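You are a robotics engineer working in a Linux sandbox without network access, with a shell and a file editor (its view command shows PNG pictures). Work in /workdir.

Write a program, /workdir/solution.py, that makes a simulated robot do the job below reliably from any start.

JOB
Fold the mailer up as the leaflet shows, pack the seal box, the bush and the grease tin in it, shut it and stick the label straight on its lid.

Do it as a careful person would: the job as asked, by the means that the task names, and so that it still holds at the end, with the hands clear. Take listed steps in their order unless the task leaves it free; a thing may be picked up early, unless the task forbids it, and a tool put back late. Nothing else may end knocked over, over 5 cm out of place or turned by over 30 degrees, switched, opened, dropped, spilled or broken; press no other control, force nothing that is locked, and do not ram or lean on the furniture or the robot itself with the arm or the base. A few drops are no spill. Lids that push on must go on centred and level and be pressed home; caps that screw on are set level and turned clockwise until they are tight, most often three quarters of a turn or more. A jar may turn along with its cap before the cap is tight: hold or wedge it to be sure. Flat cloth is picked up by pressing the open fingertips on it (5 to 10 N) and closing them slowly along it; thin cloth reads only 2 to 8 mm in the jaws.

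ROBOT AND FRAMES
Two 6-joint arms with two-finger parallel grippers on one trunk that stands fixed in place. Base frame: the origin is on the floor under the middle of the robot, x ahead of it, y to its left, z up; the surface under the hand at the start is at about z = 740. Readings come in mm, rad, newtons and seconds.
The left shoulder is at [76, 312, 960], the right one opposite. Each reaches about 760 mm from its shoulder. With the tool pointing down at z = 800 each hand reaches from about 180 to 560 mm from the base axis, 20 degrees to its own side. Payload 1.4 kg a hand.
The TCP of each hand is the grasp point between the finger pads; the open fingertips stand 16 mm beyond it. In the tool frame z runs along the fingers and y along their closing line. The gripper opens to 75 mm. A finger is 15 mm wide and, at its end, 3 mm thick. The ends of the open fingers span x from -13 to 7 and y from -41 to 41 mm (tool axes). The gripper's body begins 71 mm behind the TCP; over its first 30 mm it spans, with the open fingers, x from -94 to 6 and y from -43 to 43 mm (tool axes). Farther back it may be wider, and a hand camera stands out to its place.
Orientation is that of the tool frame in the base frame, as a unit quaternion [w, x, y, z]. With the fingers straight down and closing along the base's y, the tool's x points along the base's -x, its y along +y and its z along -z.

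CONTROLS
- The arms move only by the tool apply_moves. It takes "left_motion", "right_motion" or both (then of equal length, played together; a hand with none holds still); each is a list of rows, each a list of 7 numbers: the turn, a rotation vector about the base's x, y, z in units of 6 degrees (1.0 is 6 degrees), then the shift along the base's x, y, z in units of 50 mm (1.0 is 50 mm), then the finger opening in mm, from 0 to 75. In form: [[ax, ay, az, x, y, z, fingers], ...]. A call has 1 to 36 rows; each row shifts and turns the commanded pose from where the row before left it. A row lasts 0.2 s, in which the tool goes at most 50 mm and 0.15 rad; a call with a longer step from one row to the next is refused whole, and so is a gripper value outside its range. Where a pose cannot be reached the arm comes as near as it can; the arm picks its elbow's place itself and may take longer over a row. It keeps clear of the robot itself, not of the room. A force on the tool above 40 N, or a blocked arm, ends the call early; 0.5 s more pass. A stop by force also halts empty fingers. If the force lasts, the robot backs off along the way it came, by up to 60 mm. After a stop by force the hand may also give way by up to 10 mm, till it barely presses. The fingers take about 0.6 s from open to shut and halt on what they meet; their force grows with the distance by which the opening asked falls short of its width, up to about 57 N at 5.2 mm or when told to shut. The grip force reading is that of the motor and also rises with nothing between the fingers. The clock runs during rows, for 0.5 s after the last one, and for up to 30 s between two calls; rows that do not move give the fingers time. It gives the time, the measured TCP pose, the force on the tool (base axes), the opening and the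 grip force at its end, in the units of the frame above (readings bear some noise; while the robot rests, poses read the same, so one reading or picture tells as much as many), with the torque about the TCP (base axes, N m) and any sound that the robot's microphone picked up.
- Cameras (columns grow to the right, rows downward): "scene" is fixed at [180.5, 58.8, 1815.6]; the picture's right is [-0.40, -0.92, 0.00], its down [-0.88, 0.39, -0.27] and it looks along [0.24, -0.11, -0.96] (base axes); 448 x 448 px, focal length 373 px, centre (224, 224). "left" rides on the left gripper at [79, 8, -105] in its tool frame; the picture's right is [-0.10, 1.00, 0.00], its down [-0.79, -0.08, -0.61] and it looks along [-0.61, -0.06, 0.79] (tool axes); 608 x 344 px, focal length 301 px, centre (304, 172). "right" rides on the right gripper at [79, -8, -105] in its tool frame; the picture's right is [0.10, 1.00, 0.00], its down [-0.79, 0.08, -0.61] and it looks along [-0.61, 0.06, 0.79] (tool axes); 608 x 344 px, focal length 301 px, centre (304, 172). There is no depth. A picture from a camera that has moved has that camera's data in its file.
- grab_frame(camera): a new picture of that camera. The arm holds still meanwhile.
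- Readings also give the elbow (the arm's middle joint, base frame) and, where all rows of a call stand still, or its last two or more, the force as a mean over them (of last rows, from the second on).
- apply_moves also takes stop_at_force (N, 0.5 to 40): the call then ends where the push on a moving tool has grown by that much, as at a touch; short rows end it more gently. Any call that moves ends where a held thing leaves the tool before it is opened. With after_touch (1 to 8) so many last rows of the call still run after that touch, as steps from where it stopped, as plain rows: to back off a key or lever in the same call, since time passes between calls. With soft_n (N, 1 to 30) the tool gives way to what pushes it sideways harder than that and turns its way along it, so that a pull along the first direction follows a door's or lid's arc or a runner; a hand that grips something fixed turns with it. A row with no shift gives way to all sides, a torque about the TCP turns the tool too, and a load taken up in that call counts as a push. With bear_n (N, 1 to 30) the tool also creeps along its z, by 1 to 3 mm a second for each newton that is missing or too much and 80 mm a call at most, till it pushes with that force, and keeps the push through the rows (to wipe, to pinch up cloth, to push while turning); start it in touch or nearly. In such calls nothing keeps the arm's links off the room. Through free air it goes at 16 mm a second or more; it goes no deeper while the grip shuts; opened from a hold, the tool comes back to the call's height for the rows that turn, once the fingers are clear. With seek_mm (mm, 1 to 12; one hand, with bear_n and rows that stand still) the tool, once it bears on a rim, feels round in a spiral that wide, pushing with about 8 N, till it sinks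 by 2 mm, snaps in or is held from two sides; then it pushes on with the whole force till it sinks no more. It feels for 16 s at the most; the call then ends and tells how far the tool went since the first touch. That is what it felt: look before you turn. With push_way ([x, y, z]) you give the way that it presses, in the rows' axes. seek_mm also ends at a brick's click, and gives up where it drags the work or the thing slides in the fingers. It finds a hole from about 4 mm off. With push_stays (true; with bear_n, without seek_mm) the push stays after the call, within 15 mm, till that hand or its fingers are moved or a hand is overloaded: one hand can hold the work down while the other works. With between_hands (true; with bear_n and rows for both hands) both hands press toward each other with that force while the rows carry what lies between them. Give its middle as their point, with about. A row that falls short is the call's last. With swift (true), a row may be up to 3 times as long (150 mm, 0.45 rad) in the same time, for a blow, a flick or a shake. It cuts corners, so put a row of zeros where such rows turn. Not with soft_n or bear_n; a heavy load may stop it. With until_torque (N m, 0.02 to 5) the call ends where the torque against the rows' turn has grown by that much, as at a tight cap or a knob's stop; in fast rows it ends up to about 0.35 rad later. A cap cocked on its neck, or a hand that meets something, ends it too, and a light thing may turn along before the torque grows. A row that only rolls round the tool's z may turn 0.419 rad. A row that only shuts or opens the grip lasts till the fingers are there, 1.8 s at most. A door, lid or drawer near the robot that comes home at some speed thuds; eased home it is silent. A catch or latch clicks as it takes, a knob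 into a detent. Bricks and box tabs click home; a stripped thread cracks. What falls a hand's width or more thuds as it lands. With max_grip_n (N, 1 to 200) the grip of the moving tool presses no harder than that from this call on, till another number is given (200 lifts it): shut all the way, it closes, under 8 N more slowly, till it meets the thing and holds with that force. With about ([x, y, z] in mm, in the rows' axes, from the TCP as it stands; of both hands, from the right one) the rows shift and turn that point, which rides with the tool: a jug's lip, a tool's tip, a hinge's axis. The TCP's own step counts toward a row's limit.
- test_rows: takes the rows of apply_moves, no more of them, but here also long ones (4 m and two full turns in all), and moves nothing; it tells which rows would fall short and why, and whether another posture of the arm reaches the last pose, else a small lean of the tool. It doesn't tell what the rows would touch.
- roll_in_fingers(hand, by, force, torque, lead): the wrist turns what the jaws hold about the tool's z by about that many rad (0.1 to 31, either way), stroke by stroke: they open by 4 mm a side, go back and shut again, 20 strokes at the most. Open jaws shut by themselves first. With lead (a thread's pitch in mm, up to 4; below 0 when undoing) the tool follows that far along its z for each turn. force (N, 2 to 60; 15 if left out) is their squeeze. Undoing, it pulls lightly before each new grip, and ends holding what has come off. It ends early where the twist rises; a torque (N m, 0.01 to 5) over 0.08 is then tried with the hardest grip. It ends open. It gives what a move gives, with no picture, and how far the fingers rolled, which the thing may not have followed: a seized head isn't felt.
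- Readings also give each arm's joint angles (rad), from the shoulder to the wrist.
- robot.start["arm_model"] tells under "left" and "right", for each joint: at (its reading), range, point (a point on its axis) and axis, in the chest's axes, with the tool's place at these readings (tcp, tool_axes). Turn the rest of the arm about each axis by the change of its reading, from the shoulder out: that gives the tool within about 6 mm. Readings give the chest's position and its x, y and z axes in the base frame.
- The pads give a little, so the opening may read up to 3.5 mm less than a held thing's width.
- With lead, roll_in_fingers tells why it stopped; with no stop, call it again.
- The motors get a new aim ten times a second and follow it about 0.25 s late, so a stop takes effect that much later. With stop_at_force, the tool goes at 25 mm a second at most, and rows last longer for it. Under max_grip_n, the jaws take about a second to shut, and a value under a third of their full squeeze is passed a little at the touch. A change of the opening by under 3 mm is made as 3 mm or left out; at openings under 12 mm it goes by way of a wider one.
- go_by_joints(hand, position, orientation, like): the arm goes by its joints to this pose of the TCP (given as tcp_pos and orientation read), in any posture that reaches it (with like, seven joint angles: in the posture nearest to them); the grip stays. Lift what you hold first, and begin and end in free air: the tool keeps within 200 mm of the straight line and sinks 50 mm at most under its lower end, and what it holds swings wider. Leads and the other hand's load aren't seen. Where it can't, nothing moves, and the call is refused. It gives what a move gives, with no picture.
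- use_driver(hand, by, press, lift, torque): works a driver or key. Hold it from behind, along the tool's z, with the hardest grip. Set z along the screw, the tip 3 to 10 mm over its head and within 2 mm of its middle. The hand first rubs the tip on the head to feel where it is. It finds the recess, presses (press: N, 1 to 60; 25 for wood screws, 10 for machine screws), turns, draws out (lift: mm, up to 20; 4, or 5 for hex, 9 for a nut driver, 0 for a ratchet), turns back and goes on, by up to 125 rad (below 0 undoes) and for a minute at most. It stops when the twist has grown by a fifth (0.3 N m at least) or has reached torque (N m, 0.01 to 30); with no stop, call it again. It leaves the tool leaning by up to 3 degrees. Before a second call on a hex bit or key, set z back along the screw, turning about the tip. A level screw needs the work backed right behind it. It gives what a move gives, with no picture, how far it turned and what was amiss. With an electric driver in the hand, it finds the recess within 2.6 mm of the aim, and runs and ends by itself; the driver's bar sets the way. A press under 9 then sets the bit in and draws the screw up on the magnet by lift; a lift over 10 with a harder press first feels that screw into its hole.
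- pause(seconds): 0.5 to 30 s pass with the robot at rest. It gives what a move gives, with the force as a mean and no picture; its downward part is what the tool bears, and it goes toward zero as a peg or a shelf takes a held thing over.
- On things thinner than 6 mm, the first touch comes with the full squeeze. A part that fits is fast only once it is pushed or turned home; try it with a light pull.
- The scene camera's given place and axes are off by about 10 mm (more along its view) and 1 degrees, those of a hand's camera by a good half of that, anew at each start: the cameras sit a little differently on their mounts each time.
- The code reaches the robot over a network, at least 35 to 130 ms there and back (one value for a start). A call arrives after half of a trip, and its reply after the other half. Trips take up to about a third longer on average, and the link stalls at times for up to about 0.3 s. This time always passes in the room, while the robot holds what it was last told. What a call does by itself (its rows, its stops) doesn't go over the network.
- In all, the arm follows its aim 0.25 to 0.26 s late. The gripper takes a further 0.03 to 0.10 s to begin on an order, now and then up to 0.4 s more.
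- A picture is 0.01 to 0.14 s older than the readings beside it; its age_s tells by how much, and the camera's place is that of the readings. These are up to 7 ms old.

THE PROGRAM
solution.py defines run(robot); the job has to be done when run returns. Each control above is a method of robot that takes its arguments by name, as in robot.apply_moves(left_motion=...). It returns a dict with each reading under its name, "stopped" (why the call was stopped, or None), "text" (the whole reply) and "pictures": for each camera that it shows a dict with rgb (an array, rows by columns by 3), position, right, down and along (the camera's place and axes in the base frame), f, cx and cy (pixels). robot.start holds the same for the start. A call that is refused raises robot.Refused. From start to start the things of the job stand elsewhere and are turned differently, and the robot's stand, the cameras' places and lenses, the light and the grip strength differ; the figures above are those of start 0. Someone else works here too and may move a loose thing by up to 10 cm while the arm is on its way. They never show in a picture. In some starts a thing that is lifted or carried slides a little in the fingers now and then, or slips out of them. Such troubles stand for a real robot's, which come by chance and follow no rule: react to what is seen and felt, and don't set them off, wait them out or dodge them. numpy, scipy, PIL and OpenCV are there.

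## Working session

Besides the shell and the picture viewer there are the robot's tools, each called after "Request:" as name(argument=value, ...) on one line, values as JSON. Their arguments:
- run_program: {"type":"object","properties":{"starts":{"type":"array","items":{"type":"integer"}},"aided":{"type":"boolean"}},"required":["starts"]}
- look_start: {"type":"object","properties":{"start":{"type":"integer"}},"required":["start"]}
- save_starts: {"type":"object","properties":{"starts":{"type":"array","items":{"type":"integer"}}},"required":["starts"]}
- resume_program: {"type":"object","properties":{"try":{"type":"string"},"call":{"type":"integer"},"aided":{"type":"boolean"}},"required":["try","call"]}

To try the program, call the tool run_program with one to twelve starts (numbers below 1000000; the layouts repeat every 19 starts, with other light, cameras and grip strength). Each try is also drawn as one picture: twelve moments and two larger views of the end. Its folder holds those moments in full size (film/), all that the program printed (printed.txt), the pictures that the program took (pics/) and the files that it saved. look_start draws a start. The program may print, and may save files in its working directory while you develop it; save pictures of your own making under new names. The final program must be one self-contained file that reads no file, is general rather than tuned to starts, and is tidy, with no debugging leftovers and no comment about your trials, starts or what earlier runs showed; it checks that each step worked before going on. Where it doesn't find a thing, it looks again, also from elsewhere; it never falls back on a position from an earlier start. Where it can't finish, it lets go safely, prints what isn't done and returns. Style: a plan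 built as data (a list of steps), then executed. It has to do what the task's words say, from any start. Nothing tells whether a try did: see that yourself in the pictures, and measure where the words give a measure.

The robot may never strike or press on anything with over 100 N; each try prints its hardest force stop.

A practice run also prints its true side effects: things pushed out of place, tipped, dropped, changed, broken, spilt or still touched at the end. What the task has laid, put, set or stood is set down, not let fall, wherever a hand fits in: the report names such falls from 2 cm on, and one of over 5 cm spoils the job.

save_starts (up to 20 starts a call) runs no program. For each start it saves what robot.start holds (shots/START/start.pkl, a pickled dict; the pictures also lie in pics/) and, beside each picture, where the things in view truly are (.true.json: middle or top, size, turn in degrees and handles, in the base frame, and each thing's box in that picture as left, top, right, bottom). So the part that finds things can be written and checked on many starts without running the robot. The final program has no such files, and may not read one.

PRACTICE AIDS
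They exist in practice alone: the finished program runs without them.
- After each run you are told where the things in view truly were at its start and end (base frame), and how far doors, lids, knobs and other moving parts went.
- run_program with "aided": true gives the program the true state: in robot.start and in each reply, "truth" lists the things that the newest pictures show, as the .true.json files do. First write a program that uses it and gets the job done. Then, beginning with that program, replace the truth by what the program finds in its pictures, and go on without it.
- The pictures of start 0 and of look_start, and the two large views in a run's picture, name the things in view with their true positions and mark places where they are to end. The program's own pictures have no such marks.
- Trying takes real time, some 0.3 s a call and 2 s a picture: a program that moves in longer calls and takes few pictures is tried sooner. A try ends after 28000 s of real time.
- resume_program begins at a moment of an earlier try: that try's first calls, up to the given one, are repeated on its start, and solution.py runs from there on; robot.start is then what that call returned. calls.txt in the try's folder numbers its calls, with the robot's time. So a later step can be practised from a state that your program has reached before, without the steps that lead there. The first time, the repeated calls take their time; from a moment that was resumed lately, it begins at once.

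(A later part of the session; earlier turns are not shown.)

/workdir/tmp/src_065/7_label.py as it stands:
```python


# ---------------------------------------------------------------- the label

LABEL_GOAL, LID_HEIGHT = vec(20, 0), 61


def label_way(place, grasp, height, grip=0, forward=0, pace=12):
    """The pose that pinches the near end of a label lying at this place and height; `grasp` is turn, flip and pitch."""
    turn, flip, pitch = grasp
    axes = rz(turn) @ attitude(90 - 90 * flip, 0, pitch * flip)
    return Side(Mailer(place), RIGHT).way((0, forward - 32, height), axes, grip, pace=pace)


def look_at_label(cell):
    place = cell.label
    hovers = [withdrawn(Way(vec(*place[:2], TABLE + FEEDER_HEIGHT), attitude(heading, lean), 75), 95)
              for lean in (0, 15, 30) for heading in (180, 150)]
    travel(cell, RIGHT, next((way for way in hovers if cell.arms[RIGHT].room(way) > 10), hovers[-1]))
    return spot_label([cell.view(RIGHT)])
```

```bash
cd /workdir; cat dev/src/4_fold.py dev/src/5_lid.py
```

```text
# ---------------------------------------------------------------- moves on the card

def landing(way, height=45):
    """Waypoints that come down on `way` from above and then exert its force."""
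    return [raised(way, height), raised(way, 10), raised(way, 0, 6), way._replace(pace=6)]


def hold(cell, side, u, v, head=0, lean=30, grip=60, force=15):
    """Holds the card down on the table with two fingertips."""
    point = (u, v, CARD + 7 * abs(sind(lean)))
    cell.move({side: landing(cell.side(side).way(point, attitude(head, lean), grip, force=-UP * force), 60)})


def let_go(cell, *sides, height=60):
    cell.move({side: [raised(cell.arms[side].goal, 0), raised(cell.arms[side].goal, height)] for side in sides})


def pinch_up(cell, side, edge, head, lean, finger, tilt=35):
    """Bends up an edge that lies flat: one finger pins the card behind the crease, the other lifts the edge."""
    arm, frame, axes = cell.arms[side], cell.side(side), attitude(head, lean, 2.5 * finger)
    out = axes[:, 1] * finger
    middle = vec(*edge, 2 + 7 * abs(sind(lean))) + out * (3.5 - 37.5)
    cell.move({side: [raised(frame.way(middle, axes, 75), 60), raised(frame.way(middle, axes, 75), 14, 20)]}, still=1)
    frame = cell.aim(side)
    press = frame.way(middle, axes, 75, force=-25 * UP)
    press = press._replace(load=np.r_[press.load[:3], np.cross(frame.turn @ -out * 0.018, press.load[:3])])
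    cell.move({side: landing(press)[1:]}, still=1, grip_force=10)
    cell.move({side: [press._replace(grip=0)]})
    pin = middle + UP - out * 35
    for angle in np.linspace(0, tilt, 5):
        way = frame.way(pin, attitude(head, lean, -angle * finger), arm.width, -finger, -25 * UP, 15 if angle else 0.8)
        cell.move({side: [way._replace(grip=0)]})
        if arm.width < 64 - angle / 4:
            break
    clear = frame.way(pin + 14 * UP, attitude(head, lean, -0.8 * angle * finger), 75, -finger, pace=15)
    cell.move({side: [way._replace(grip=75)] * 3 + [way._replace(grip=75, load=np.zeros(6)), clear, raised(clear, 60)]},
              grip_force=200)
    return angle == tilt


def radial(angle):
    """The way out along the back wall at this angle, and the way in which it folds further."""
    return vec(0, cosd(angle), sind(angle)), vec(0, -sind(angle), cosd(angle))


def lift_back_wall(cell, side, peak=108):
    """Raises the back wall and lid by a finger's pad, slid under a wing like a spatula."""
    frame, start = cell.side(side), cell.mailer.folds["back wall"]

    def spatula(angle, depth=28, drop=0, push=0):
        axes = rx(np.interp(angle, (45, 108), (0, 45))) @ attitude(-90, 12, -58)
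        out, on = radial(angle)
        point = vec(129, 54, 1.5) + 112 * out - drop * on + depth * axes[:, 2]
        return frame.way(point, axes, 75, -1, on * push, 12)

    hold(cell, -side, 64, -24, lean=35, grip=50, force=18)
    entry = spatula(start, -25, 12)
    cell.move({side: [raised(entry, 50), entry, spatula(start, 25, 8)]})
    cell.move({side: [spatula(angle, min(56, 28 + 1.5 * (angle - start)), push=min(1.5, (angle - start) / 15))
                      for angle in np.linspace(start, peak, 12)]})
    cell.move({side: [spatula(angle, 56) for angle in np.linspace(peak, 45, 8)] + [spatula(45, -30, 12)]})
    cell.move({side: [frame.shifted(cell.arms[side].goal, 30, -60, 30)]})
    let_go(cell, -side)


def blend(angle, table):
    """The tool's attitude at this angle, from rows of angle, head, lean and tilt."""
    angles, *columns = zip(*table)
    return attitude(*(np.interp(angle, angles, column) for column in columns))


def behind(point, inward, axes, gap=0):
    """Where the shut fingers' end is when it stands `gap` off the card's outer face at `point`."""
    return point - inward * (gap + CARD / 2 + np.abs(inward @ axes[:, :2]) @ (7, 3))


def sweep(cell, side, pusher, start, end, push, most, step=14):
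    """Pushes a flap round, raising or easing the push by what the soft arm is behind or ahead."""
    angle, last, stalls = start, start, 0
    while stalls < 3:
        goal = min(end, max(last, angle + step))
        cell.move({side: [pusher(a, push=push) for a in np.linspace(last, goal, 3)[1:]]})
        way = pusher(goal, push=1)
        lag = (way.tip - cell.arms[side].pose()[0]) @ unit(way.load[:3]) + 0.4 * push
        angle = goal - lag / ((way.tip - pusher(goal - 1).tip) @ unit(way.load[:3]))
        if goal == end and lag < 2:
            break
        stalls += (goal < last + 2) * (1.5 if push == most else 0.5)
        last, push = goal, np.clip(push + 0.17 * lag, 0.3, most)
    return angle


def dwell(cell, side, seconds):
    cell.move({side: [cell.arms[side].goal]}, still=int(5 * seconds))


def ease_back(pusher, reached, rest, gap):
    """Waypoints that follow a flap back to where it rests, and leave it."""
    return [pusher(angle) for angle in np.linspace(reached - 6, min(rest, reached - 6), 6)] + [pusher(min(rest, reached - 6), gap)]


def crease_back_wall(cell, side, peak=142):
    """Pushes the leaning back wall and lid over forward, so that they stand upright when let go."""
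    frame, start = cell.side(side), cell.mailer.folds["back wall"]

    def pusher(angle, gap=0, push=0):
        axes = attitude(-90, np.interp(angle, (45, 85), (14, 0)), -50)
        out, on = radial(angle)
        if angle < 90:
            point = vec(129, 61 + 17 * cosd(angle), 1.5) + 135 * out + 84 * axes[:, 2]
        else:
            point = vec(65, 61, 1.5) + 81 * out - 2 * on
        return frame.way(point - gap * on, axes, 0, force=on * push, pace=14)

    hold(cell, -side, 178, 0, grip=75)
    entry = pusher(start, 14)
    outside = frame.shifted(entry, 95, -10, 10)
    cell.move({side: [frame.shifted(outside, 25, -110, 80), raised(outside, 20), outside, entry]})
    cell.move({side: [pusher(angle, push=(angle - 40) / 40) for angle in np.linspace(start, 110, 9)]})
    reached = sweep(cell, side, pusher, 110, peak, 2.5, 5)
    dwell(cell, side, 14)
    ways = ease_back(pusher, reached, 70, 14)
    cell.move({side: ways + [frame.shifted(ways[-1], 110, 0, 30)]})
    let_go(cell, -side)


def crease_front_wall(cell, side, peak=128, tilt=27):
    """Scoops up the front wall's raised edge with a pad and pushes the wall over, so that it stands when let go."""
    frame, start = cell.side(side), cell.mailer.folds["front wall"]
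    bite = np.clip((58.5 * sind(start) - 4) / cosd(tilt), 3, 10)

    def pusher(angle, gap=0, push=0):
        axes = attitude(0, np.interp(angle, (40, 110), (26, 40)), tilt)
        edge, inward = frame.spot("front wall", 40, -112.5, {"front wall": angle})
        edge, out = edge - inward * CARD / 2, vec(0, -cosd(angle), sind(angle))
        slant, depth = max(0, 90 - tilt - angle), np.interp(angle, (15, 35, 63, 100), (bite, bite - 2, bite + 2, 14))
        point = edge + depth * rx(tilt) @ -UP + gap * axes[:, 1] if slant else edge - depth * out - gap * inward
        return frame.way(point * (1, 1, 0) + UP * max(point[2], 4), axes, 30, 1,
                         push * (inward - out * 0.6 * np.tan(np.radians(slant))), 12)

    hold(cell, -side, 28, 25, -8, 40, 36, 22)
    entry = pusher(start, 10)
    cell.move({side: [raised(entry, 70), raised(entry, 15), entry, pusher(start), pusher(start, push=3)]})
    reached = sweep(cell, side, pusher, start, peak, 3.5, 7)
    dwell(cell, side, 14)
    ways = ease_back(pusher, reached, 72, 10)
    cell.move({side: ways + [raised(ways[-1], 60)]})
    let_go(cell, -side)


EAR_SWEEPS = {"back": (1, [(0, -78, 5, -50), (50, -105, 12, -50), (100, -118, 28, -50), (125, -120, 30, -40), (170, -108, 30, -22)]),
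              "front": (-1, [(50, 30, 40, 30), (85, 15, 46, 8), (170, 15, 46, 0)])}


def crease_ear(cell, side, end, peak=170):
    """Pushes an ear round until it nearly lies against its wall, so that it stays square when let go."""
    frame, (sign, attitudes) = cell.side(side), EAR_SWEEPS[end]
    ear, wall = end + " ear", end + " wall"
    start = frame.folds[ear]

    def pusher(angle, gap=0, push=0):
        axes = blend(angle, attitudes)
        standing = np.interp(angle, (start, start + 25, 100, 170), (frame.folds[wall], 83, 83, 62))
        point, inward = frame.spot(ear, 123, 77 * sign, {ear: angle, wall: standing})
        return frame.way(behind(point, inward, axes, gap), axes, 0, force=inward * push, pace=14)

    hold(cell, -side, 30, 0, 0, 38, 44, 20)
    entry = pusher(start, 12)
    outside = frame.shifted(entry, 32, 0, 5)
    cell.move({side: [frame.shifted(outside, 25, -15 - 15 * sign, 70), outside, entry]})
    reached = sweep(cell, side, pusher, start, peak, 1.2, 4, 22)
    dwell(cell, side, 3)
    ways = ease_back(pusher, reached, 90, 10)
    cell.move({side: ways + [frame.shifted(ways[-1], 25, -10 - 10 * sign, 60)]})
    let_go(cell, -side)


def wall_grasp(frame, wall, grip=0, tilt=0, back=0, push=0):
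    """The pose that holds the front wall at this angle, with the mailer tipped back by `tilt`."""
    hinge, axes = vec(0, 54, 0), rx(90 - wall - tilt) @ attitude(0, 33)
    point = hinge + rx(-tilt) @ (frame.spot("front wall", 40, -88, {"front wall": wall})[0] - hinge)
    return frame.way(point - back * axes[:, 2], axes, grip, force=-UP * push, pace=40 if back else 12)


def take_front_wall(cell, side):
    frame = cell.side(side)
    wall = frame.folds["front wall"]
    cell.move({side: [wall_grasp(frame, wall, 46, back=60), wall_grasp(frame, wall, 46)]})
    cell.move({side: [wall_grasp(frame, wall)]}, still=5, grip_force=15)


def hold_front_wall(cell, side):
    take_front_wall(cell, side)
    cell.move({side: [wall_grasp(cell.side(side), 87, push=14)]})


def free_front_wall(cell, side):
    frame = cell.side(side)
    cell.move({side: [wall_grasp(frame, 87, 46)] * 4 + [wall_grasp(frame, 87, 46, back=70)]}, grip_force=200)


def press_ears(cell, side, force=9):
    """Stands the front and back walls upright: the fingers' sloping edges press on two ears and draw them in."""
    frame, axes = cell.side(side), attitude(180, -46)

    def presser(share, push=0):
        tops = [frame.spot(f"{end} ear", 126, 100.8 * sign, {f"{end} wall": 91 * share + frame.folds[f"{end} wall"] * (1 - share)})[0]
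                for end, sign in (("front", -1), ("back", 1))]
        return np.mean(tops, 0) + vec(-13, 0, 5), tops[1][1] - tops[0][1] - 4, -UP * push

    def way(share, push=0):
        point, grip, force = presser(share, push)
        return frame.way(point, axes, np.clip(grip - max(0, presser(0)[1] - 75), 13, 75), force=force, pace=6)

    cell.move({side: [raised(way(0), 70), raised(way(0), 25, 20)]}, True, True, still=1)
    frame = cell.aim(side)
    cell.move({side: [raised(way(0), 12, 10), way(0), way(0, force)] + [way(share, force) for share in np.linspace(0, 1, 9)]})


ROLL_ATTITUDES = [(20, -90, 10, -55), (90, -90, 20, -42), (135, -90, 28, -25), (180, -90, 28, -8), (240, -90, 28, 0)]


def side_pusher(frame):
    """The angle of a side wall's far end, and the poses in which a finger leads it up and over the ears."""
    outer = frame.folds["outer wall"]
    start = outer + frame.folds["wall top"] + frame.folds["inner wall"]

    def pusher(angle, gap=0, push=0):
        axes = blend(angle, ROLL_ATTITUDES)
        up = np.interp(angle, (start, max(start + 93 - outer, 125)), (outer, 92))
        folds = {"outer wall": up, "wall top": (angle - up) / 2, "inner wall": (angle - up) / 2}
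        point, inward = frame.spot("inner wall", np.interp(angle, (50, 100), (212.4, 195)), -6, folds)
        point = (point - inward * (CARD / 2 + gap) + axes[:, 2] * np.interp(angle, (45, 100), (14, 0))
                 - axes[:, 1] * np.interp(angle, (45, 135, 200), (5, 3, 0)))
        point[2] = max(point[2] + np.interp(angle, (135, 180), (0, 3)), 3)
        return frame.way(point, axes, np.interp(angle, (110, 175, 200, 235, 270), (0, 70, 70, 33, 10)), 1, inward * push, 14)

    return max(start, 8), pusher


def clear_wing(cell, side):
    """Pushes a lid wing back, out of the way of the side wall."""
    frame = cell.side(side)
    edge = frame.spot("lid wing", 129, 178, {"back wall": 90})[0]
    near, far = (frame.way((118, v, 116), attitude(-90, 25, -50), 0, pace=15) for v in (edge[1] - 32, 72))
    cell.move({side: [frame.shifted(near, 30, -10, 25, pace=40), near, far, far, frame.shifted(near, 60, 0, 15)]})


def raise_side(cell, side, peak=125):
    """Half raises a side wall: one hand tips the mailer back so that a finger of the other gets under it."""
    frame, holder = cell.side(side), cell.side(-side)
    start, pusher = side_pusher(frame)
    entry, skim, wall = pusher(start), np.r_[-1.5 * UP, 0, 0, 0], frame.folds["front wall"]
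    outside = frame.shifted(entry, 32, 0, 0, pace=8)
    take_front_wall(cell, -side)
    if holder.folds["outer wall"] > 80:
        cell.move({-side: [wall_grasp(holder, wall, push=8)]})
        clear_wing(cell, side)
    cell.move({side: [raised(outside, 70), raised(outside, 15)]})
    cell.move({-side: [wall_grasp(holder, wall, tilt=tilt) for tilt in (8, 16)]})
    cell.move({side: [outside._replace(load=skim), entry._replace(load=skim, pace=7)]})
    cell.move({-side: [wall_grasp(holder, wall, tilt=8), raised(wall_grasp(holder, wall), -5, 8), wall_grasp(holder, 87, push=14)]})
    reached = sweep(cell, side, pusher, start, peak, 1, 4, 20)
    dwell(cell, side, 3)
    ways = ease_back(pusher, reached, 55, 15)
    cell.move({side: ways + [raised(ways[-1], 50)]})
    free_front_wall(cell, -side)


def roll_side(cell, side):
    """Rolls a half-raised side wall over the ears, and latches it."""
    frame, first = cell.side(side), cell.side(-side).folds["outer wall"] < 80
    start, pusher = side_pusher(frame)
    (press_ears if first else hold_front_wall)(cell, -side)
    if first:
        clear_wing(cell, side)
    cell.move({side: [raised(pusher(start, 14), 40), pusher(start, 14)]})
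    sweep(cell, side, pusher, start, 215, 1, 4, 20)
    cell.move({side: [pusher(225, push=2), pusher(238, push=1.5)]})
    latched = latch_side(cell, side, frame)
    let_go(cell, side, height=70)
    (let_go if first else free_front_wall)(cell, -side)
    return latched


def latch_side(cell, side, frame):
    """Squeezes the inner wall's tabs across the floor, then draws them down into their slots with a light grip."""
    axes, clicks = attitude(-90, 28), cell.heard.count("click")

    def astride(height, grip, push=0, pace=8):
        return frame.way((87 - max(0, grip / 2 - 5), -6, height), axes, grip, force=-UP * push, pace=pace)

    for height, force in ((10, 28), (30, 9), (18, 45), (30, 11), (18, 57), (30, 13)):
        cell.move({side: [astride(height, 28, 5 * (height < 20)), astride(height, 28)]}, grip_force=200)
        cell.move({side: [astride(height, 0)]}, still=5, grip_force=force)
        if height > 10:
            low = astride(max(10, height - 10), 0, 1.8 * min(force, 9), 3)
            cell.move({side: [astride(height, 0)] * 2 + [low]}, still=1, grip_force=min(force, 10))
        cell.move({side: [cell.arms[side].goal._replace(grip=22, load=np.zeros(6))]}, still=1, grip_force=200)
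        if cell.heard.count("click") > clicks:
            return True
    return False


# ---------------------------------------------------------------- the lid

def follow(cell, side, ways, most, grip_force=None):
    """Takes a hand through these poses against the card's spring, adding up to `most` of what force it lacks."""
    extra = np.zeros(3)
    for way in ways:
        cell.move({side: [way._replace(load=way.load + np.r_[extra, 0, 0, 0])]}, grip_force=grip_force)
        extra = extra + 0.8 * cell.arms[side].lacking_force()
        extra *= min(1, most / (norm(extra) + 1e-9))


def withdrawn(way, distance, grip=None):
    return Way(way.tip - distance * way.axes[:, 2], way.axes, way.grip if grip is None else grip, pace=30)


def anchor_grasp(frame):
    return frame.way((87, -16, 44), attitude(-90, 50), 38, pace=15)


def anchor(cell, side, force=16):
    """Grips a side wall and presses it on the table. Returns the waypoints that leave it."""
    frame = cell.side(side)
    grasp = anchor_grasp(frame)
    above = frame.shifted(grasp, 0, -20, 55)
    cell.move({side: [above]}, True, True)
    cell.move({side: [grasp]})
    cell.move({side: [grasp._replace(grip=0)]}, still=5, grip_force=25)
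    cell.move({side: [grasp._replace(grip=0, load=np.r_[-force * UP, 0, 0, 0])]})
    return [grasp._replace(grip=0)] + [grasp] * 3 + [above]


def turn_over(cell, side, grasp, start, peak):
    """Grips a flap and turns it about its crease; `grasp` gives the hand's pose for an angle. Returns its rest."""
    rest = 0.5 * peak + 9
    cell.move({side: [withdrawn(grasp(start), 60, 50)]}, True, True)
    cell.move({side: [grasp(start)._replace(grip=50)]})
    cell.move({side: [grasp(start)]}, still=5, grip_force=30)
    follow(cell, side, [grasp(angle) for angle in np.linspace(start, peak, 6)[[1, 2, 3, 4, 5, 5]]], 3)
    dwell(cell, side, 5)
    cell.move({side: [grasp(angle) for angle in np.linspace(peak - 10, rest, 3)]})
    cell.move({side: [grasp(rest)._replace(grip=40)] * 3 + [withdrawn(grasp(rest), 65, 40)]}, grip_force=200)
    return rest


def pincher(frame, flap, u, v, axes, angle, lid=None, gap=0, push=0, slack=0):
    """The pose in which one fingertip holds a flap of the lid at this angle while the other finger backs the lid."""
    folds, across = {flap: angle, "lid": frame.folds["lid"] if lid is None else lid}, -axes[:, 1]
    point, inward = frame.spot(flap, u, v, folds)
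    point = point - inward * (gap + CARD / 2 + 7 * abs(inward @ axes[:, 0]) + 3 * max(0, -inward @ across))
    corner, lid_inward = frame.spot("lid", min(u, 80), min(v, 218.3), folds)
    grip = max((corner - point) @ across,
               ((corner - point) @ lid_inward - 7 * abs(lid_inward @ axes[:, 0])) / (across @ lid_inward))
    grip += CARD / 2 + gap / 2 + slack
    return frame.way(point, axes, np.clip(grip, 14, 75), 1, push * (inward - (inward @ across) * across), 10)


def crease_wing(cell, side, peak=156):
    frame = cell.side(side)
    start = frame.folds["lid wing"]

    def grasp(angle):
        point = frame.spot("lid wing", 106, 180, {"lid wing": angle})[0]
        return frame.way(point, rx(frame.folds["back wall"] + frame.folds["lid"] - 90) @ rz(-angle) @ attitude(0, 48), 0, pace=18)

    def way(angle, **options):
        return pincher(frame, "lid wing", 115, 176, attitude(0, 58), angle,
                       slack=np.interp(angle, (85, 115), (10, 0)), **options)

    leave = anchor(cell, -side)
    if start < 55:
        start = turn_over(cell, side, grasp, start, 112)
    entry, clear = way(start, gap=14), way(85, gap=10)
    cell.move({side: [withdrawn(entry, 30)]}, True, True)
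    cell.move({side: [entry]})
    follow(cell, side, [way(angle, push=1.2) for angle in np.linspace(start + 10, peak, 6)], 5, 16)
    dwell(cell, side, 5)
    cell.move({side: [way(angle) for angle in np.linspace(peak - 8, 85, 5)] + [clear, withdrawn(clear, 40)]},
              grip_force=200)
    cell.move({-side: leave}, grip_force=200)


def crease_tuck(cell, side, peak=120):
    """Bends the tuck flap forward as far as the wrist goes, leaning the lid back to add to it."""
    frame = cell.side(side)
    start, upright = frame.folds["tuck flap"], 90 - frame.folds["back wall"]

    def grasp(angle):
        lid = np.interp(angle, (start, 60, peak), (frame.folds["lid"], upright - 5, upright - 47))
        point = frame.spot("tuck flap", 30, 244, {"tuck flap": angle, "lid": lid})[0]
        return frame.way(point, rx(angle + lid - upright) @ attitude(0, 44), 0, pace=18)

    leave = anchor(cell, -side)
    turn_over(cell, side, grasp, start, peak)
    cell.move({-side: leave}, grip_force=200)


def shut_lid(cell, side, bend=128):
    """Pinches the tuck flap against the lid, leads it in behind the front wall, and presses the lid home."""
    frame = cell.side(side)
    start, upright = frame.folds["tuck flap"], 90 - frame.folds["back wall"]

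    def axes(roll):
        return rx(roll) @ attitude(0, 53)

    def way(lid, tuck, **options):
        roll = max(lid - upright - 31, np.interp(tuck, (70, 115), (-4, -23)))
        return pincher(frame, "tuck flap", 33, 255, axes(roll), tuck, lid,
                       slack=np.interp(tuck, (103, 123), (22, 0)), **options)

    def presser(lid, grip, push, roll=6):
        point, inward = frame.spot("lid", 33, 180, {"lid": lid})
        return frame.way(point - 5.5 * inward, axes(roll), grip, -1, push * inward, 6)

    leave = anchor(cell, -side)
    cell.move({side: [withdrawn(way(frame.folds["lid"], start, gap=18), 45)]}, True, True, still=1)
    frame = cell.aim(side, ["lid", "tuck flap"])
    lid, start = frame.folds["lid"], frame.folds["tuck flap"]
    cell.move({side: [way(lid, start, gap=12)]})
    follow(cell, side, [way(np.interp(tuck, (start, 100, bend), (lid, lid + 12, upright + 5)), tuck,
                            push=1 + 0.06 * (min(tuck, 110) - start)) for tuck in np.linspace(start + 8, bend, 7)], 3, 25)
    cell.move({side: [way(upright + 5, bend)]})
    cell.move({-side: leave}, grip_force=200)
    follow(cell, side, [way(lid, bend) for lid in (18, 30, 42, 52, 60, 65, 68, 68)], 3, 25)
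    cell.move({side: [presser(69, 44, 2.5, 22), presser(72, 62, 3)]}, grip_force=200)
    cell.move({side: [presser(80, 62, 4), presser(91, 62, 6), presser(92, 62, 12)]}, still=15)
    let_go(cell, side)
```

```bash
cd /workdir; cat dev/src/6_pack.py dev/src/7_label.py
```

```text
# ---------------------------------------------------------------- the parts

def column(points, top):
    return np.concatenate([np.c_[points, np.full(len(points), TABLE + z)] for z in np.linspace(4, top, 2 + int(top) // 25)])


def part_rim(name, place):
    """Points round a part's footprint."""
    if name != "seal box":
        return ring(place, PARTS[name].size[1] / 2)
    return place[:2] + (ring(vec(0, 0), 50).clip((-35, -23), (35, 23)) @ rz(place[2])[:2, :2].T)


def obstacles(cell, without=None):
    """Points on the mailer and the loose parts."""
    loose = [column(part_rim(name, place), 18) for name, place in cell.parts.items() if name != without]
    card = cell.mailer.surface(10)
    return np.concatenate(loose + [card[card[:, 2] > TABLE + 6]])


def grasp_at(name, place, heading, lean, tilt=0):
    opening = PARTS[name].width + 22
    height = 3.5 + 7 * abs(sind(lean)) + 0.4 * opening * abs(sind(tilt))
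    return Way(vec(*place[:2], TABLE + height), attitude(heading, lean, tilt), opening, pace=12)


def choose_grasp(cell, name, leans, tilts=(0,)):
    """The hand and the heading, lean and tilt with which it takes a part most freely; None if there is no room."""
    place, points, options = cell.parts[name], obstacles(cell, name), []
    headings = place[2] % 180 + vec(0, 180) if name == "seal box" else np.arange(45, 316, 15)
    side = LEFT if place[1] > -60 else RIGHT
    for pose in product(headings, leans, tilts):
        grasp = grasp_at(name, place, *pose)
        room = min(cell.arms[side].room(grasp), cell.arms[side].room(raised(grasp, 70)), 3 * hand_gap(grasp, points),
                   2 * cell.table.gap(hand_points(grasp)))
        options.append((min(room, 30) - 0.02 * abs(pose[0] - 195) - 0.05 * abs(pose[1] - 20) - abs(pose[2]), room, pose))
    _, room, pose = max(options)
    return (side, pose) if room > 6 else None


def look_at_part(cell, name, side, pose):
    """Looks at a part from as steeply above as the arm allows. Tells whether it still lies where it did."""
    place, (heading, lean, tilt) = cell.parts[name], pose
    hovers = [withdrawn(grasp_at(name, place, heading, angle, tilt), 85) for angle in np.linspace(min(lean, 0), lean, 4)]
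    travel(cell, side, next((way for way in hovers if cell.arms[side].room(way) > 10), hovers[-1]))
    seen = spot_part(name, [cell.view(side)])
    cell.parts[name] = find_part(cell, name) if seen is None else seen
    return seen is not None and norm(seen[:2] - place[:2]) < 25 and (name != "seal box" or abs(wrap(seen[2] - place[2], 180)) < 12)


def travel(cell, side, way):
    """Takes a hand to a pose in free air, over or round what is in its way."""
    arm, points = cell.arms[side], np.r_[obstacles(cell), hand_points(cell.arms[-side].goal)]
    porch = cell.side(side).way((215, -35, 135), attitude(-90, 25), arm.goal.grip)
    routes = [[way], [raised(arm.goal, 60), raised(way, 60), way], [porch, way],
              [raised(arm.goal, 60), porch, raised(way, 60), way], [raised(arm.goal, 150), raised(way, 150), way]]

    def risk(route):
        path = [Way(*arm.pose(joints), grip) for joints, grip, _ in arm.sample(route, True)]
        return sum(max(0, 20 - min(hand_gap(step, points), cell.table.gap(cloud), cloud[:, 2].min() - TABLE)) ** 2
                   + 2000 * (arm.room(step) < 2) + 1 for step in path for cloud in [hand_points(step)])

    cell.move({side: min(routes, key=risk)}, True, True, still=1)


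def find_part(cell, name):
    """Looks for a part all over the table."""
    for side in LEFT, RIGHT:
        for way in lookouts(side)[::-1]:
            if hand_gap(way, obstacles(cell)) > 45:
                travel(cell, side, way)
                place = spot_part(name, [cell.view(side)])
                if place is not None:
                    return place
    raise Trouble(f"the {name} is not to be seen")


def pick(cell, name, leans, tilts=(0,)):
    """Takes a part off the table. Returns the hand and its heading, lean and tilt."""
    for _ in range(4):
        choice = choose_grasp(cell, name, leans, tilts)
        if choice is None:
            raise Trouble(f"there is no room to take the {name}")
        cell.park(-choice[0])
        if look_at_part(cell, name, *choice):
            break
    else:
        raise Trouble(f"the {name} does not lie still")
    side, (heading, lean, tilt) = choice
    place = cell.parts[name]
    heading += wrap(place[2] - heading, 180) * (name == "seal box")
    grasp = grasp_at(name, place, heading, lean, tilt)
    cell.move({side: [raised(grasp, 30, 20)]}, free=True)
    cell.move({side: [raised(grasp, 28), grasp]}, still=1)
    cell.move({side: [grasp._replace(grip=0)]}, still=8, grip_force=PARTS[name].force)
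    cell.move({side: [raised(grasp._replace(grip=0), 35, 12)]}, free=True)
    cell.check_grip(side, name)
    cell.held_part = side, name, grasp
    del cell.parts[name]
    return side, (heading, lean, tilt)


def set_down(cell, side, way, height):
    """Lowers what a hand holds from this height till it stands, lets go and rises again."""
    arm = cell.arms[side]
    held = way._replace(grip=0)
    cell.move({side: [raised(held, height, 20)]}, free=True)
    cell.move({side: [raised(held, height - 2), raised(held, 12, 10), raised(held, -2, 4)]}, still=1)
    cell.held_part = None
    loose = raised(way, -1, 10)._replace(grip=arm.width + 9)
    cell.move({side: [loose] * 4 + [raised(loose, 25, 10), raised(loose, height + 15, 20)]}, grip_force=200)


def put_in(cell, name, side=LEFT):
    """Sets the held part down in its place in the mailer."""
    part = PARTS[name]
    height = grasp_at(name, (0, 0), 0, part.lean).tip[2] - TABLE + CARD

    def target(frame, v=part.place[1]):
        return frame.way((part.place[0] * frame.sign, v, height), attitude(-90, part.lean), 0)

    travel(cell, side, raised(target(cell.side(side), -25), 125))
    cell.check_grip(side, name)
    set_down(cell, side, target(cell.aim(side)), 78)


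def distance_to(spots, points):
    return norm(spots[:, None, :2] - points[:, :2]).min(1, initial=500)


def move_aside(cell, name):
    """Moves a part to where it is out of the way and easy to take for packing."""
    side, (_, lean, tilt) = pick(cell, name, range(-10, 51, 15), (0, -8, 8))
    arm, spots = cell.arms[side], block(np.arange(260, 561, 20), -side * np.arange(160, 581, 20), (TABLE,))
    rooms = np.min([distance_to(spots, cell.keep_clear) - 55, distance_to(spots, obstacles(cell)) - 60,
                    cell.table.gap(spots[:, None]) - 55, cell.table.behind_edge(spots) - 60], 0)
    merits, options = rooms.clip(max=30) - 0.03 * norm(spots[:, :2] - (430, -330 * side)), []
    for k, heading in product(np.argsort(-merits)[:40], 180 - side * vec(0, 25)):
        room = min(arm.room(raised(grasp_at(name, spots[k], heading, *pose), height))
                   for pose in ((lean, tilt), (PARTS[name].lean, 0)) for height in (0, 70))
        options.append((merits[k] + 3 * min(room, 20), *spots[k, :2], heading))
    place = vec(*max(options)[1:])
    way = grasp_at(name, place, place[2], lean, tilt)._replace(grip=0)
    travel(cell, side, raised(way, 40, 25))
    cell.check_grip(side, name)
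    set_down(cell, side, way, 30)
    cell.parts[name] = place


def pack(cell, name):
    leans = (PARTS[name].lean,)
    if choose_grasp(cell, name, leans) is None:
        move_aside(cell, name)
    put_in(cell, name, pick(cell, name, leans)[0])


def packed(cell, name):
    """Whether the part is seen in the mailer."""
    if name in cell.parts:
        return False
    cell.park(RIGHT)
    for point, head, lean in ((-10, -15, 140), -90, 0), ((25, -20, 150), -35, 5):
        travel(cell, LEFT, cell.side(LEFT).way(point, attitude(head, lean), 75))
        place = spot_part(name, [cell.view(LEFT)])
        if place is not None:
            break
    else:
        place = find_part(cell, name)
    if (np.abs((vec(*place[:2], TABLE) - cell.mailer.origin) @ cell.mailer.axes) > (85, 55, 1)).any():
        cell.parts[name] = place
    return name not in cell.parts


# ---------------------------------------------------------------- the label

LABEL_GOAL, LID_HEIGHT, LABEL_PINCH, LABEL_DROOP = vec(20, 0, 0), 60, 32, 8


def label_way(place, grasp, height, grip=0, pace=12):
    """The pose that pinches the near end of a label at this place and height; `grasp` is turn, flip and pitch."""
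    turn, flip, pitch = grasp
    axes = rz(turn) @ attitude(90 - 90 * flip, 0, pitch * flip)
    return Side(Mailer(place), RIGHT).way((0, -LABEL_PINCH, height), axes, grip, pace=pace)


def label_goal(mailer):
    return vec(*(mailer.origin + mailer.axes @ LABEL_GOAL)[:2], mailer.place[2])


def flattest(cell, place, height, turn, flip, points=np.zeros((0, 3))):
    """The grasp of a label at this place with the flattest pitch that the arm has room for; 0 if there is none."""
    for pitch in range(79, 54, -3):
        way = label_way(place, (turn, flip, pitch), height, 26)
        ways = way, withdrawn(way, 22), raised(withdrawn(way, 22), 45)
        if min(map(cell.arms[RIGHT].room, ways)) > 9 and hand_gap(way, points) > 6:
            return turn, flip, pitch
    return turn, flip, 0


def label_grasp(cell):
    """The grasp that suits both the feeder and the lid best."""
    place = cell.label
    feeder = block(np.arange(-58, 59, 4), np.arange(-19, 95, 8), (45, 55, 65, FEEDER_HEIGHT)) @ rz(place[2]).T
    options = []
    for turn, flip in product(np.arange(-52.5, 53, 7.5), (1, -1)):
        grasp = flattest(cell, place, FEEDER_HEIGHT, turn, flip, feeder + (*place[:2], TABLE))
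        on_lid = grasp[2] and max(flattest(cell, goal, LID_HEIGHT, turn, flip)[2] - cost
                                  for goal, cost in (((440, -40, -95), 0), ((470, -60, -75), 10)))
        options.append((min(grasp[2] + 8, on_lid) - 0.15 * abs(turn), grasp))
    merit, grasp = max(options)
    if merit < 30:
        raise Trouble("the label is out of reach")
    return grasp


def look_at_label(cell):
    """Finds the label's place on the feeder anew, from as steeply above as the arm allows."""
    middle = vec(*cell.label[:2], TABLE + FEEDER_HEIGHT)
    hovers = [Way(middle + axes @ (22, 0, -85), axes, 75)
              for lean in (-10, 0, 15, 30) for heading in (180, 140) for axes in [attitude(heading, lean)]]
    for hover in [way for way in hovers if cell.arms[RIGHT].room(way) > 10][:3]:
        travel(cell, RIGHT, hover)
        view = cell.view(RIGHT)
        place = spot_label([view])
        if place is not None:
            off, share = fit_label(view, vec(*place[:2], middle[2]), rz(place[2]))
            if share > 0.6:
                return place + off
    raise Trouble("the label is not on its feeder")


def take_label(cell):
    """Pinches the end of the label that stands out over the feeder, and peels it off. Returns the grasp."""
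    cell.park(LEFT)
    cell.label = look_at_label(cell)
    grasp = label_grasp(cell)
    pinch = label_way(cell.label, grasp, FEEDER_HEIGHT, 26)
    travel(cell, RIGHT, raised(withdrawn(pinch, 22), 45))
    cell.move({RIGHT: [withdrawn(pinch, 24)]}, free=True)
    cell.move({RIGHT: [withdrawn(pinch, 22), pinch]}, still=1)
    cell.move({RIGHT: [pinch._replace(grip=0)]}, still=5, grip_force=20)
    lifted = raised(pinch._replace(tip=pinch.tip + 10 * pinch.axes[:, 2] * (1, 1, 0), grip=0), 35, 6)
    cell.move({RIGHT: [lifted, raised(lifted, 25, 10)]})
    return grasp


def label_presser(frame, u, v, grip, force=7):
    """The left hand's pose that presses on the label at this point from its middle."""
    return frame.way((-LABEL_GOAL[0] - u, v, LID_HEIGHT + 2), attitude(0, 30), grip, force=-UP * force)


def sight_label(cell, goal, grasp):
    """The place to aim at for the held label to come down on its goal, as the left hand's camera sees both."""
    turn, flip, pitch = grasp
    view, mailer = cell.look_closely(LEFT)
    tip = cell.arms[RIGHT].pose()[0]
    axes = rz(goal[2] + turn) @ rx(pitch - 90) @ rz(-turn) @ rx(-LABEL_DROOP)
    off, share = fit_label(view, tip + LABEL_PINCH * axes[:, 1], axes)
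    if share < 0.35:
        cell.held_label = None
        raise Trouble("the label is not in the fingers")
    skew = wrap(np.degrees(np.arctan2(axes[1, 0], axes[0, 0])) - goal[2])
    return label_goal(mailer) - off - (0, 0, skew)


def lay_label(cell, grasp, sight=sight_label):
    """Lays the held label on the lid, far end first, and draws the finger out while the other hand holds it down."""
    frame, goal = cell.side(LEFT), label_goal(cell.mailer)
    grasp = flattest(cell, goal, LID_HEIGHT, *grasp[:2])
    if not grasp[2]:
        raise Trouble("the lid is out of the label's reach")
    length = LABEL_SIZE[0] / 2 + LABEL_PINCH
    touch = length * sind(90 - grasp[2] + LABEL_DROOP)

    def lowered(height):
        way = label_way(goal, grasp, LID_HEIGHT + height, pace=5)
        shortening = length - np.sqrt(length ** 2 - min(height, touch) ** 2)
        return way._replace(tip=way.tip + shortening * unit(way.axes[:, 2] * (1, 1, 0)))

    travel(cell, RIGHT, lowered(touch + 45)._replace(pace=30))
    cell.move({RIGHT: [lowered(touch + 18)]}, free=True)
    travel(cell, LEFT, frame.way((32, 36, LID_HEIGHT + 112), attitude(0, 25), 0))
    goal = sight(cell, goal, grasp)
    cell.move({RIGHT: [lowered(touch + 16)]}, free=True, still=1)
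    cell.move({RIGHT: [lowered(height) for height in (touch + 14, touch, touch * 0.7, touch * 0.4, 5)]})
    cell.move({LEFT: landing(label_presser(frame, 0, 22, 24), 35)})
    held, cell.held_label = cell.arms[RIGHT].goal, None
    loose = held._replace(tip=held.tip - 8 * grasp[1] * held.axes[:, 1], grip=16)
    clear = withdrawn(loose, 22)._replace(pace=4)
    cell.move({RIGHT: [loose] * 3 + [clear, raised(clear, 45)]}, grip_force=200)
    let_go(cell, LEFT)


def smooth_label(cell):
    """Presses the label on all over, from its middle outward."""
    frame = cell.side(LEFT)
    travel(cell, LEFT, raised(label_presser(frame, 0, 0, 22), 50))
    for v, grip in ((0, 22), (0, 68)):
        cell.move({LEFT: [way for u in (0, -25, 25) for press in [label_presser(frame, u, v, grip)]
                          for way in landing(press, 14)[::2] + [press, press, raised(press, 0), raised(press, 14)]]})
    let_go(cell, LEFT)


def stick_label(cell):
    cell.held_label = cell.held_label or take_label(cell)
    lay_label(cell, cell.held_label)
    for side in LEFT, RIGHT:
        travel(cell, side, parked(side))
    smooth_label(cell)


def sketch_label(cell):
    lay_label(cell, label_grasp(cell), lambda cell, goal, grasp: goal)


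def labelled(cell):
    """Whether the label is seen lying straight on the lid."""
    cell.park(RIGHT)
    travel(cell, LEFT, cell.side(LEFT).way((0, 0, LID_HEIGHT + 90), attitude(0, 15), 75))
    view, mailer = cell.look_closely(LEFT)
    goal = label_goal(mailer)
    off, share = fit_label(view, vec(*goal[:2], TABLE + LID_HEIGHT), mailer.axes)
    return share > 0.5 and norm(off[:2]) < 15 and abs(off[2]) < 6
```

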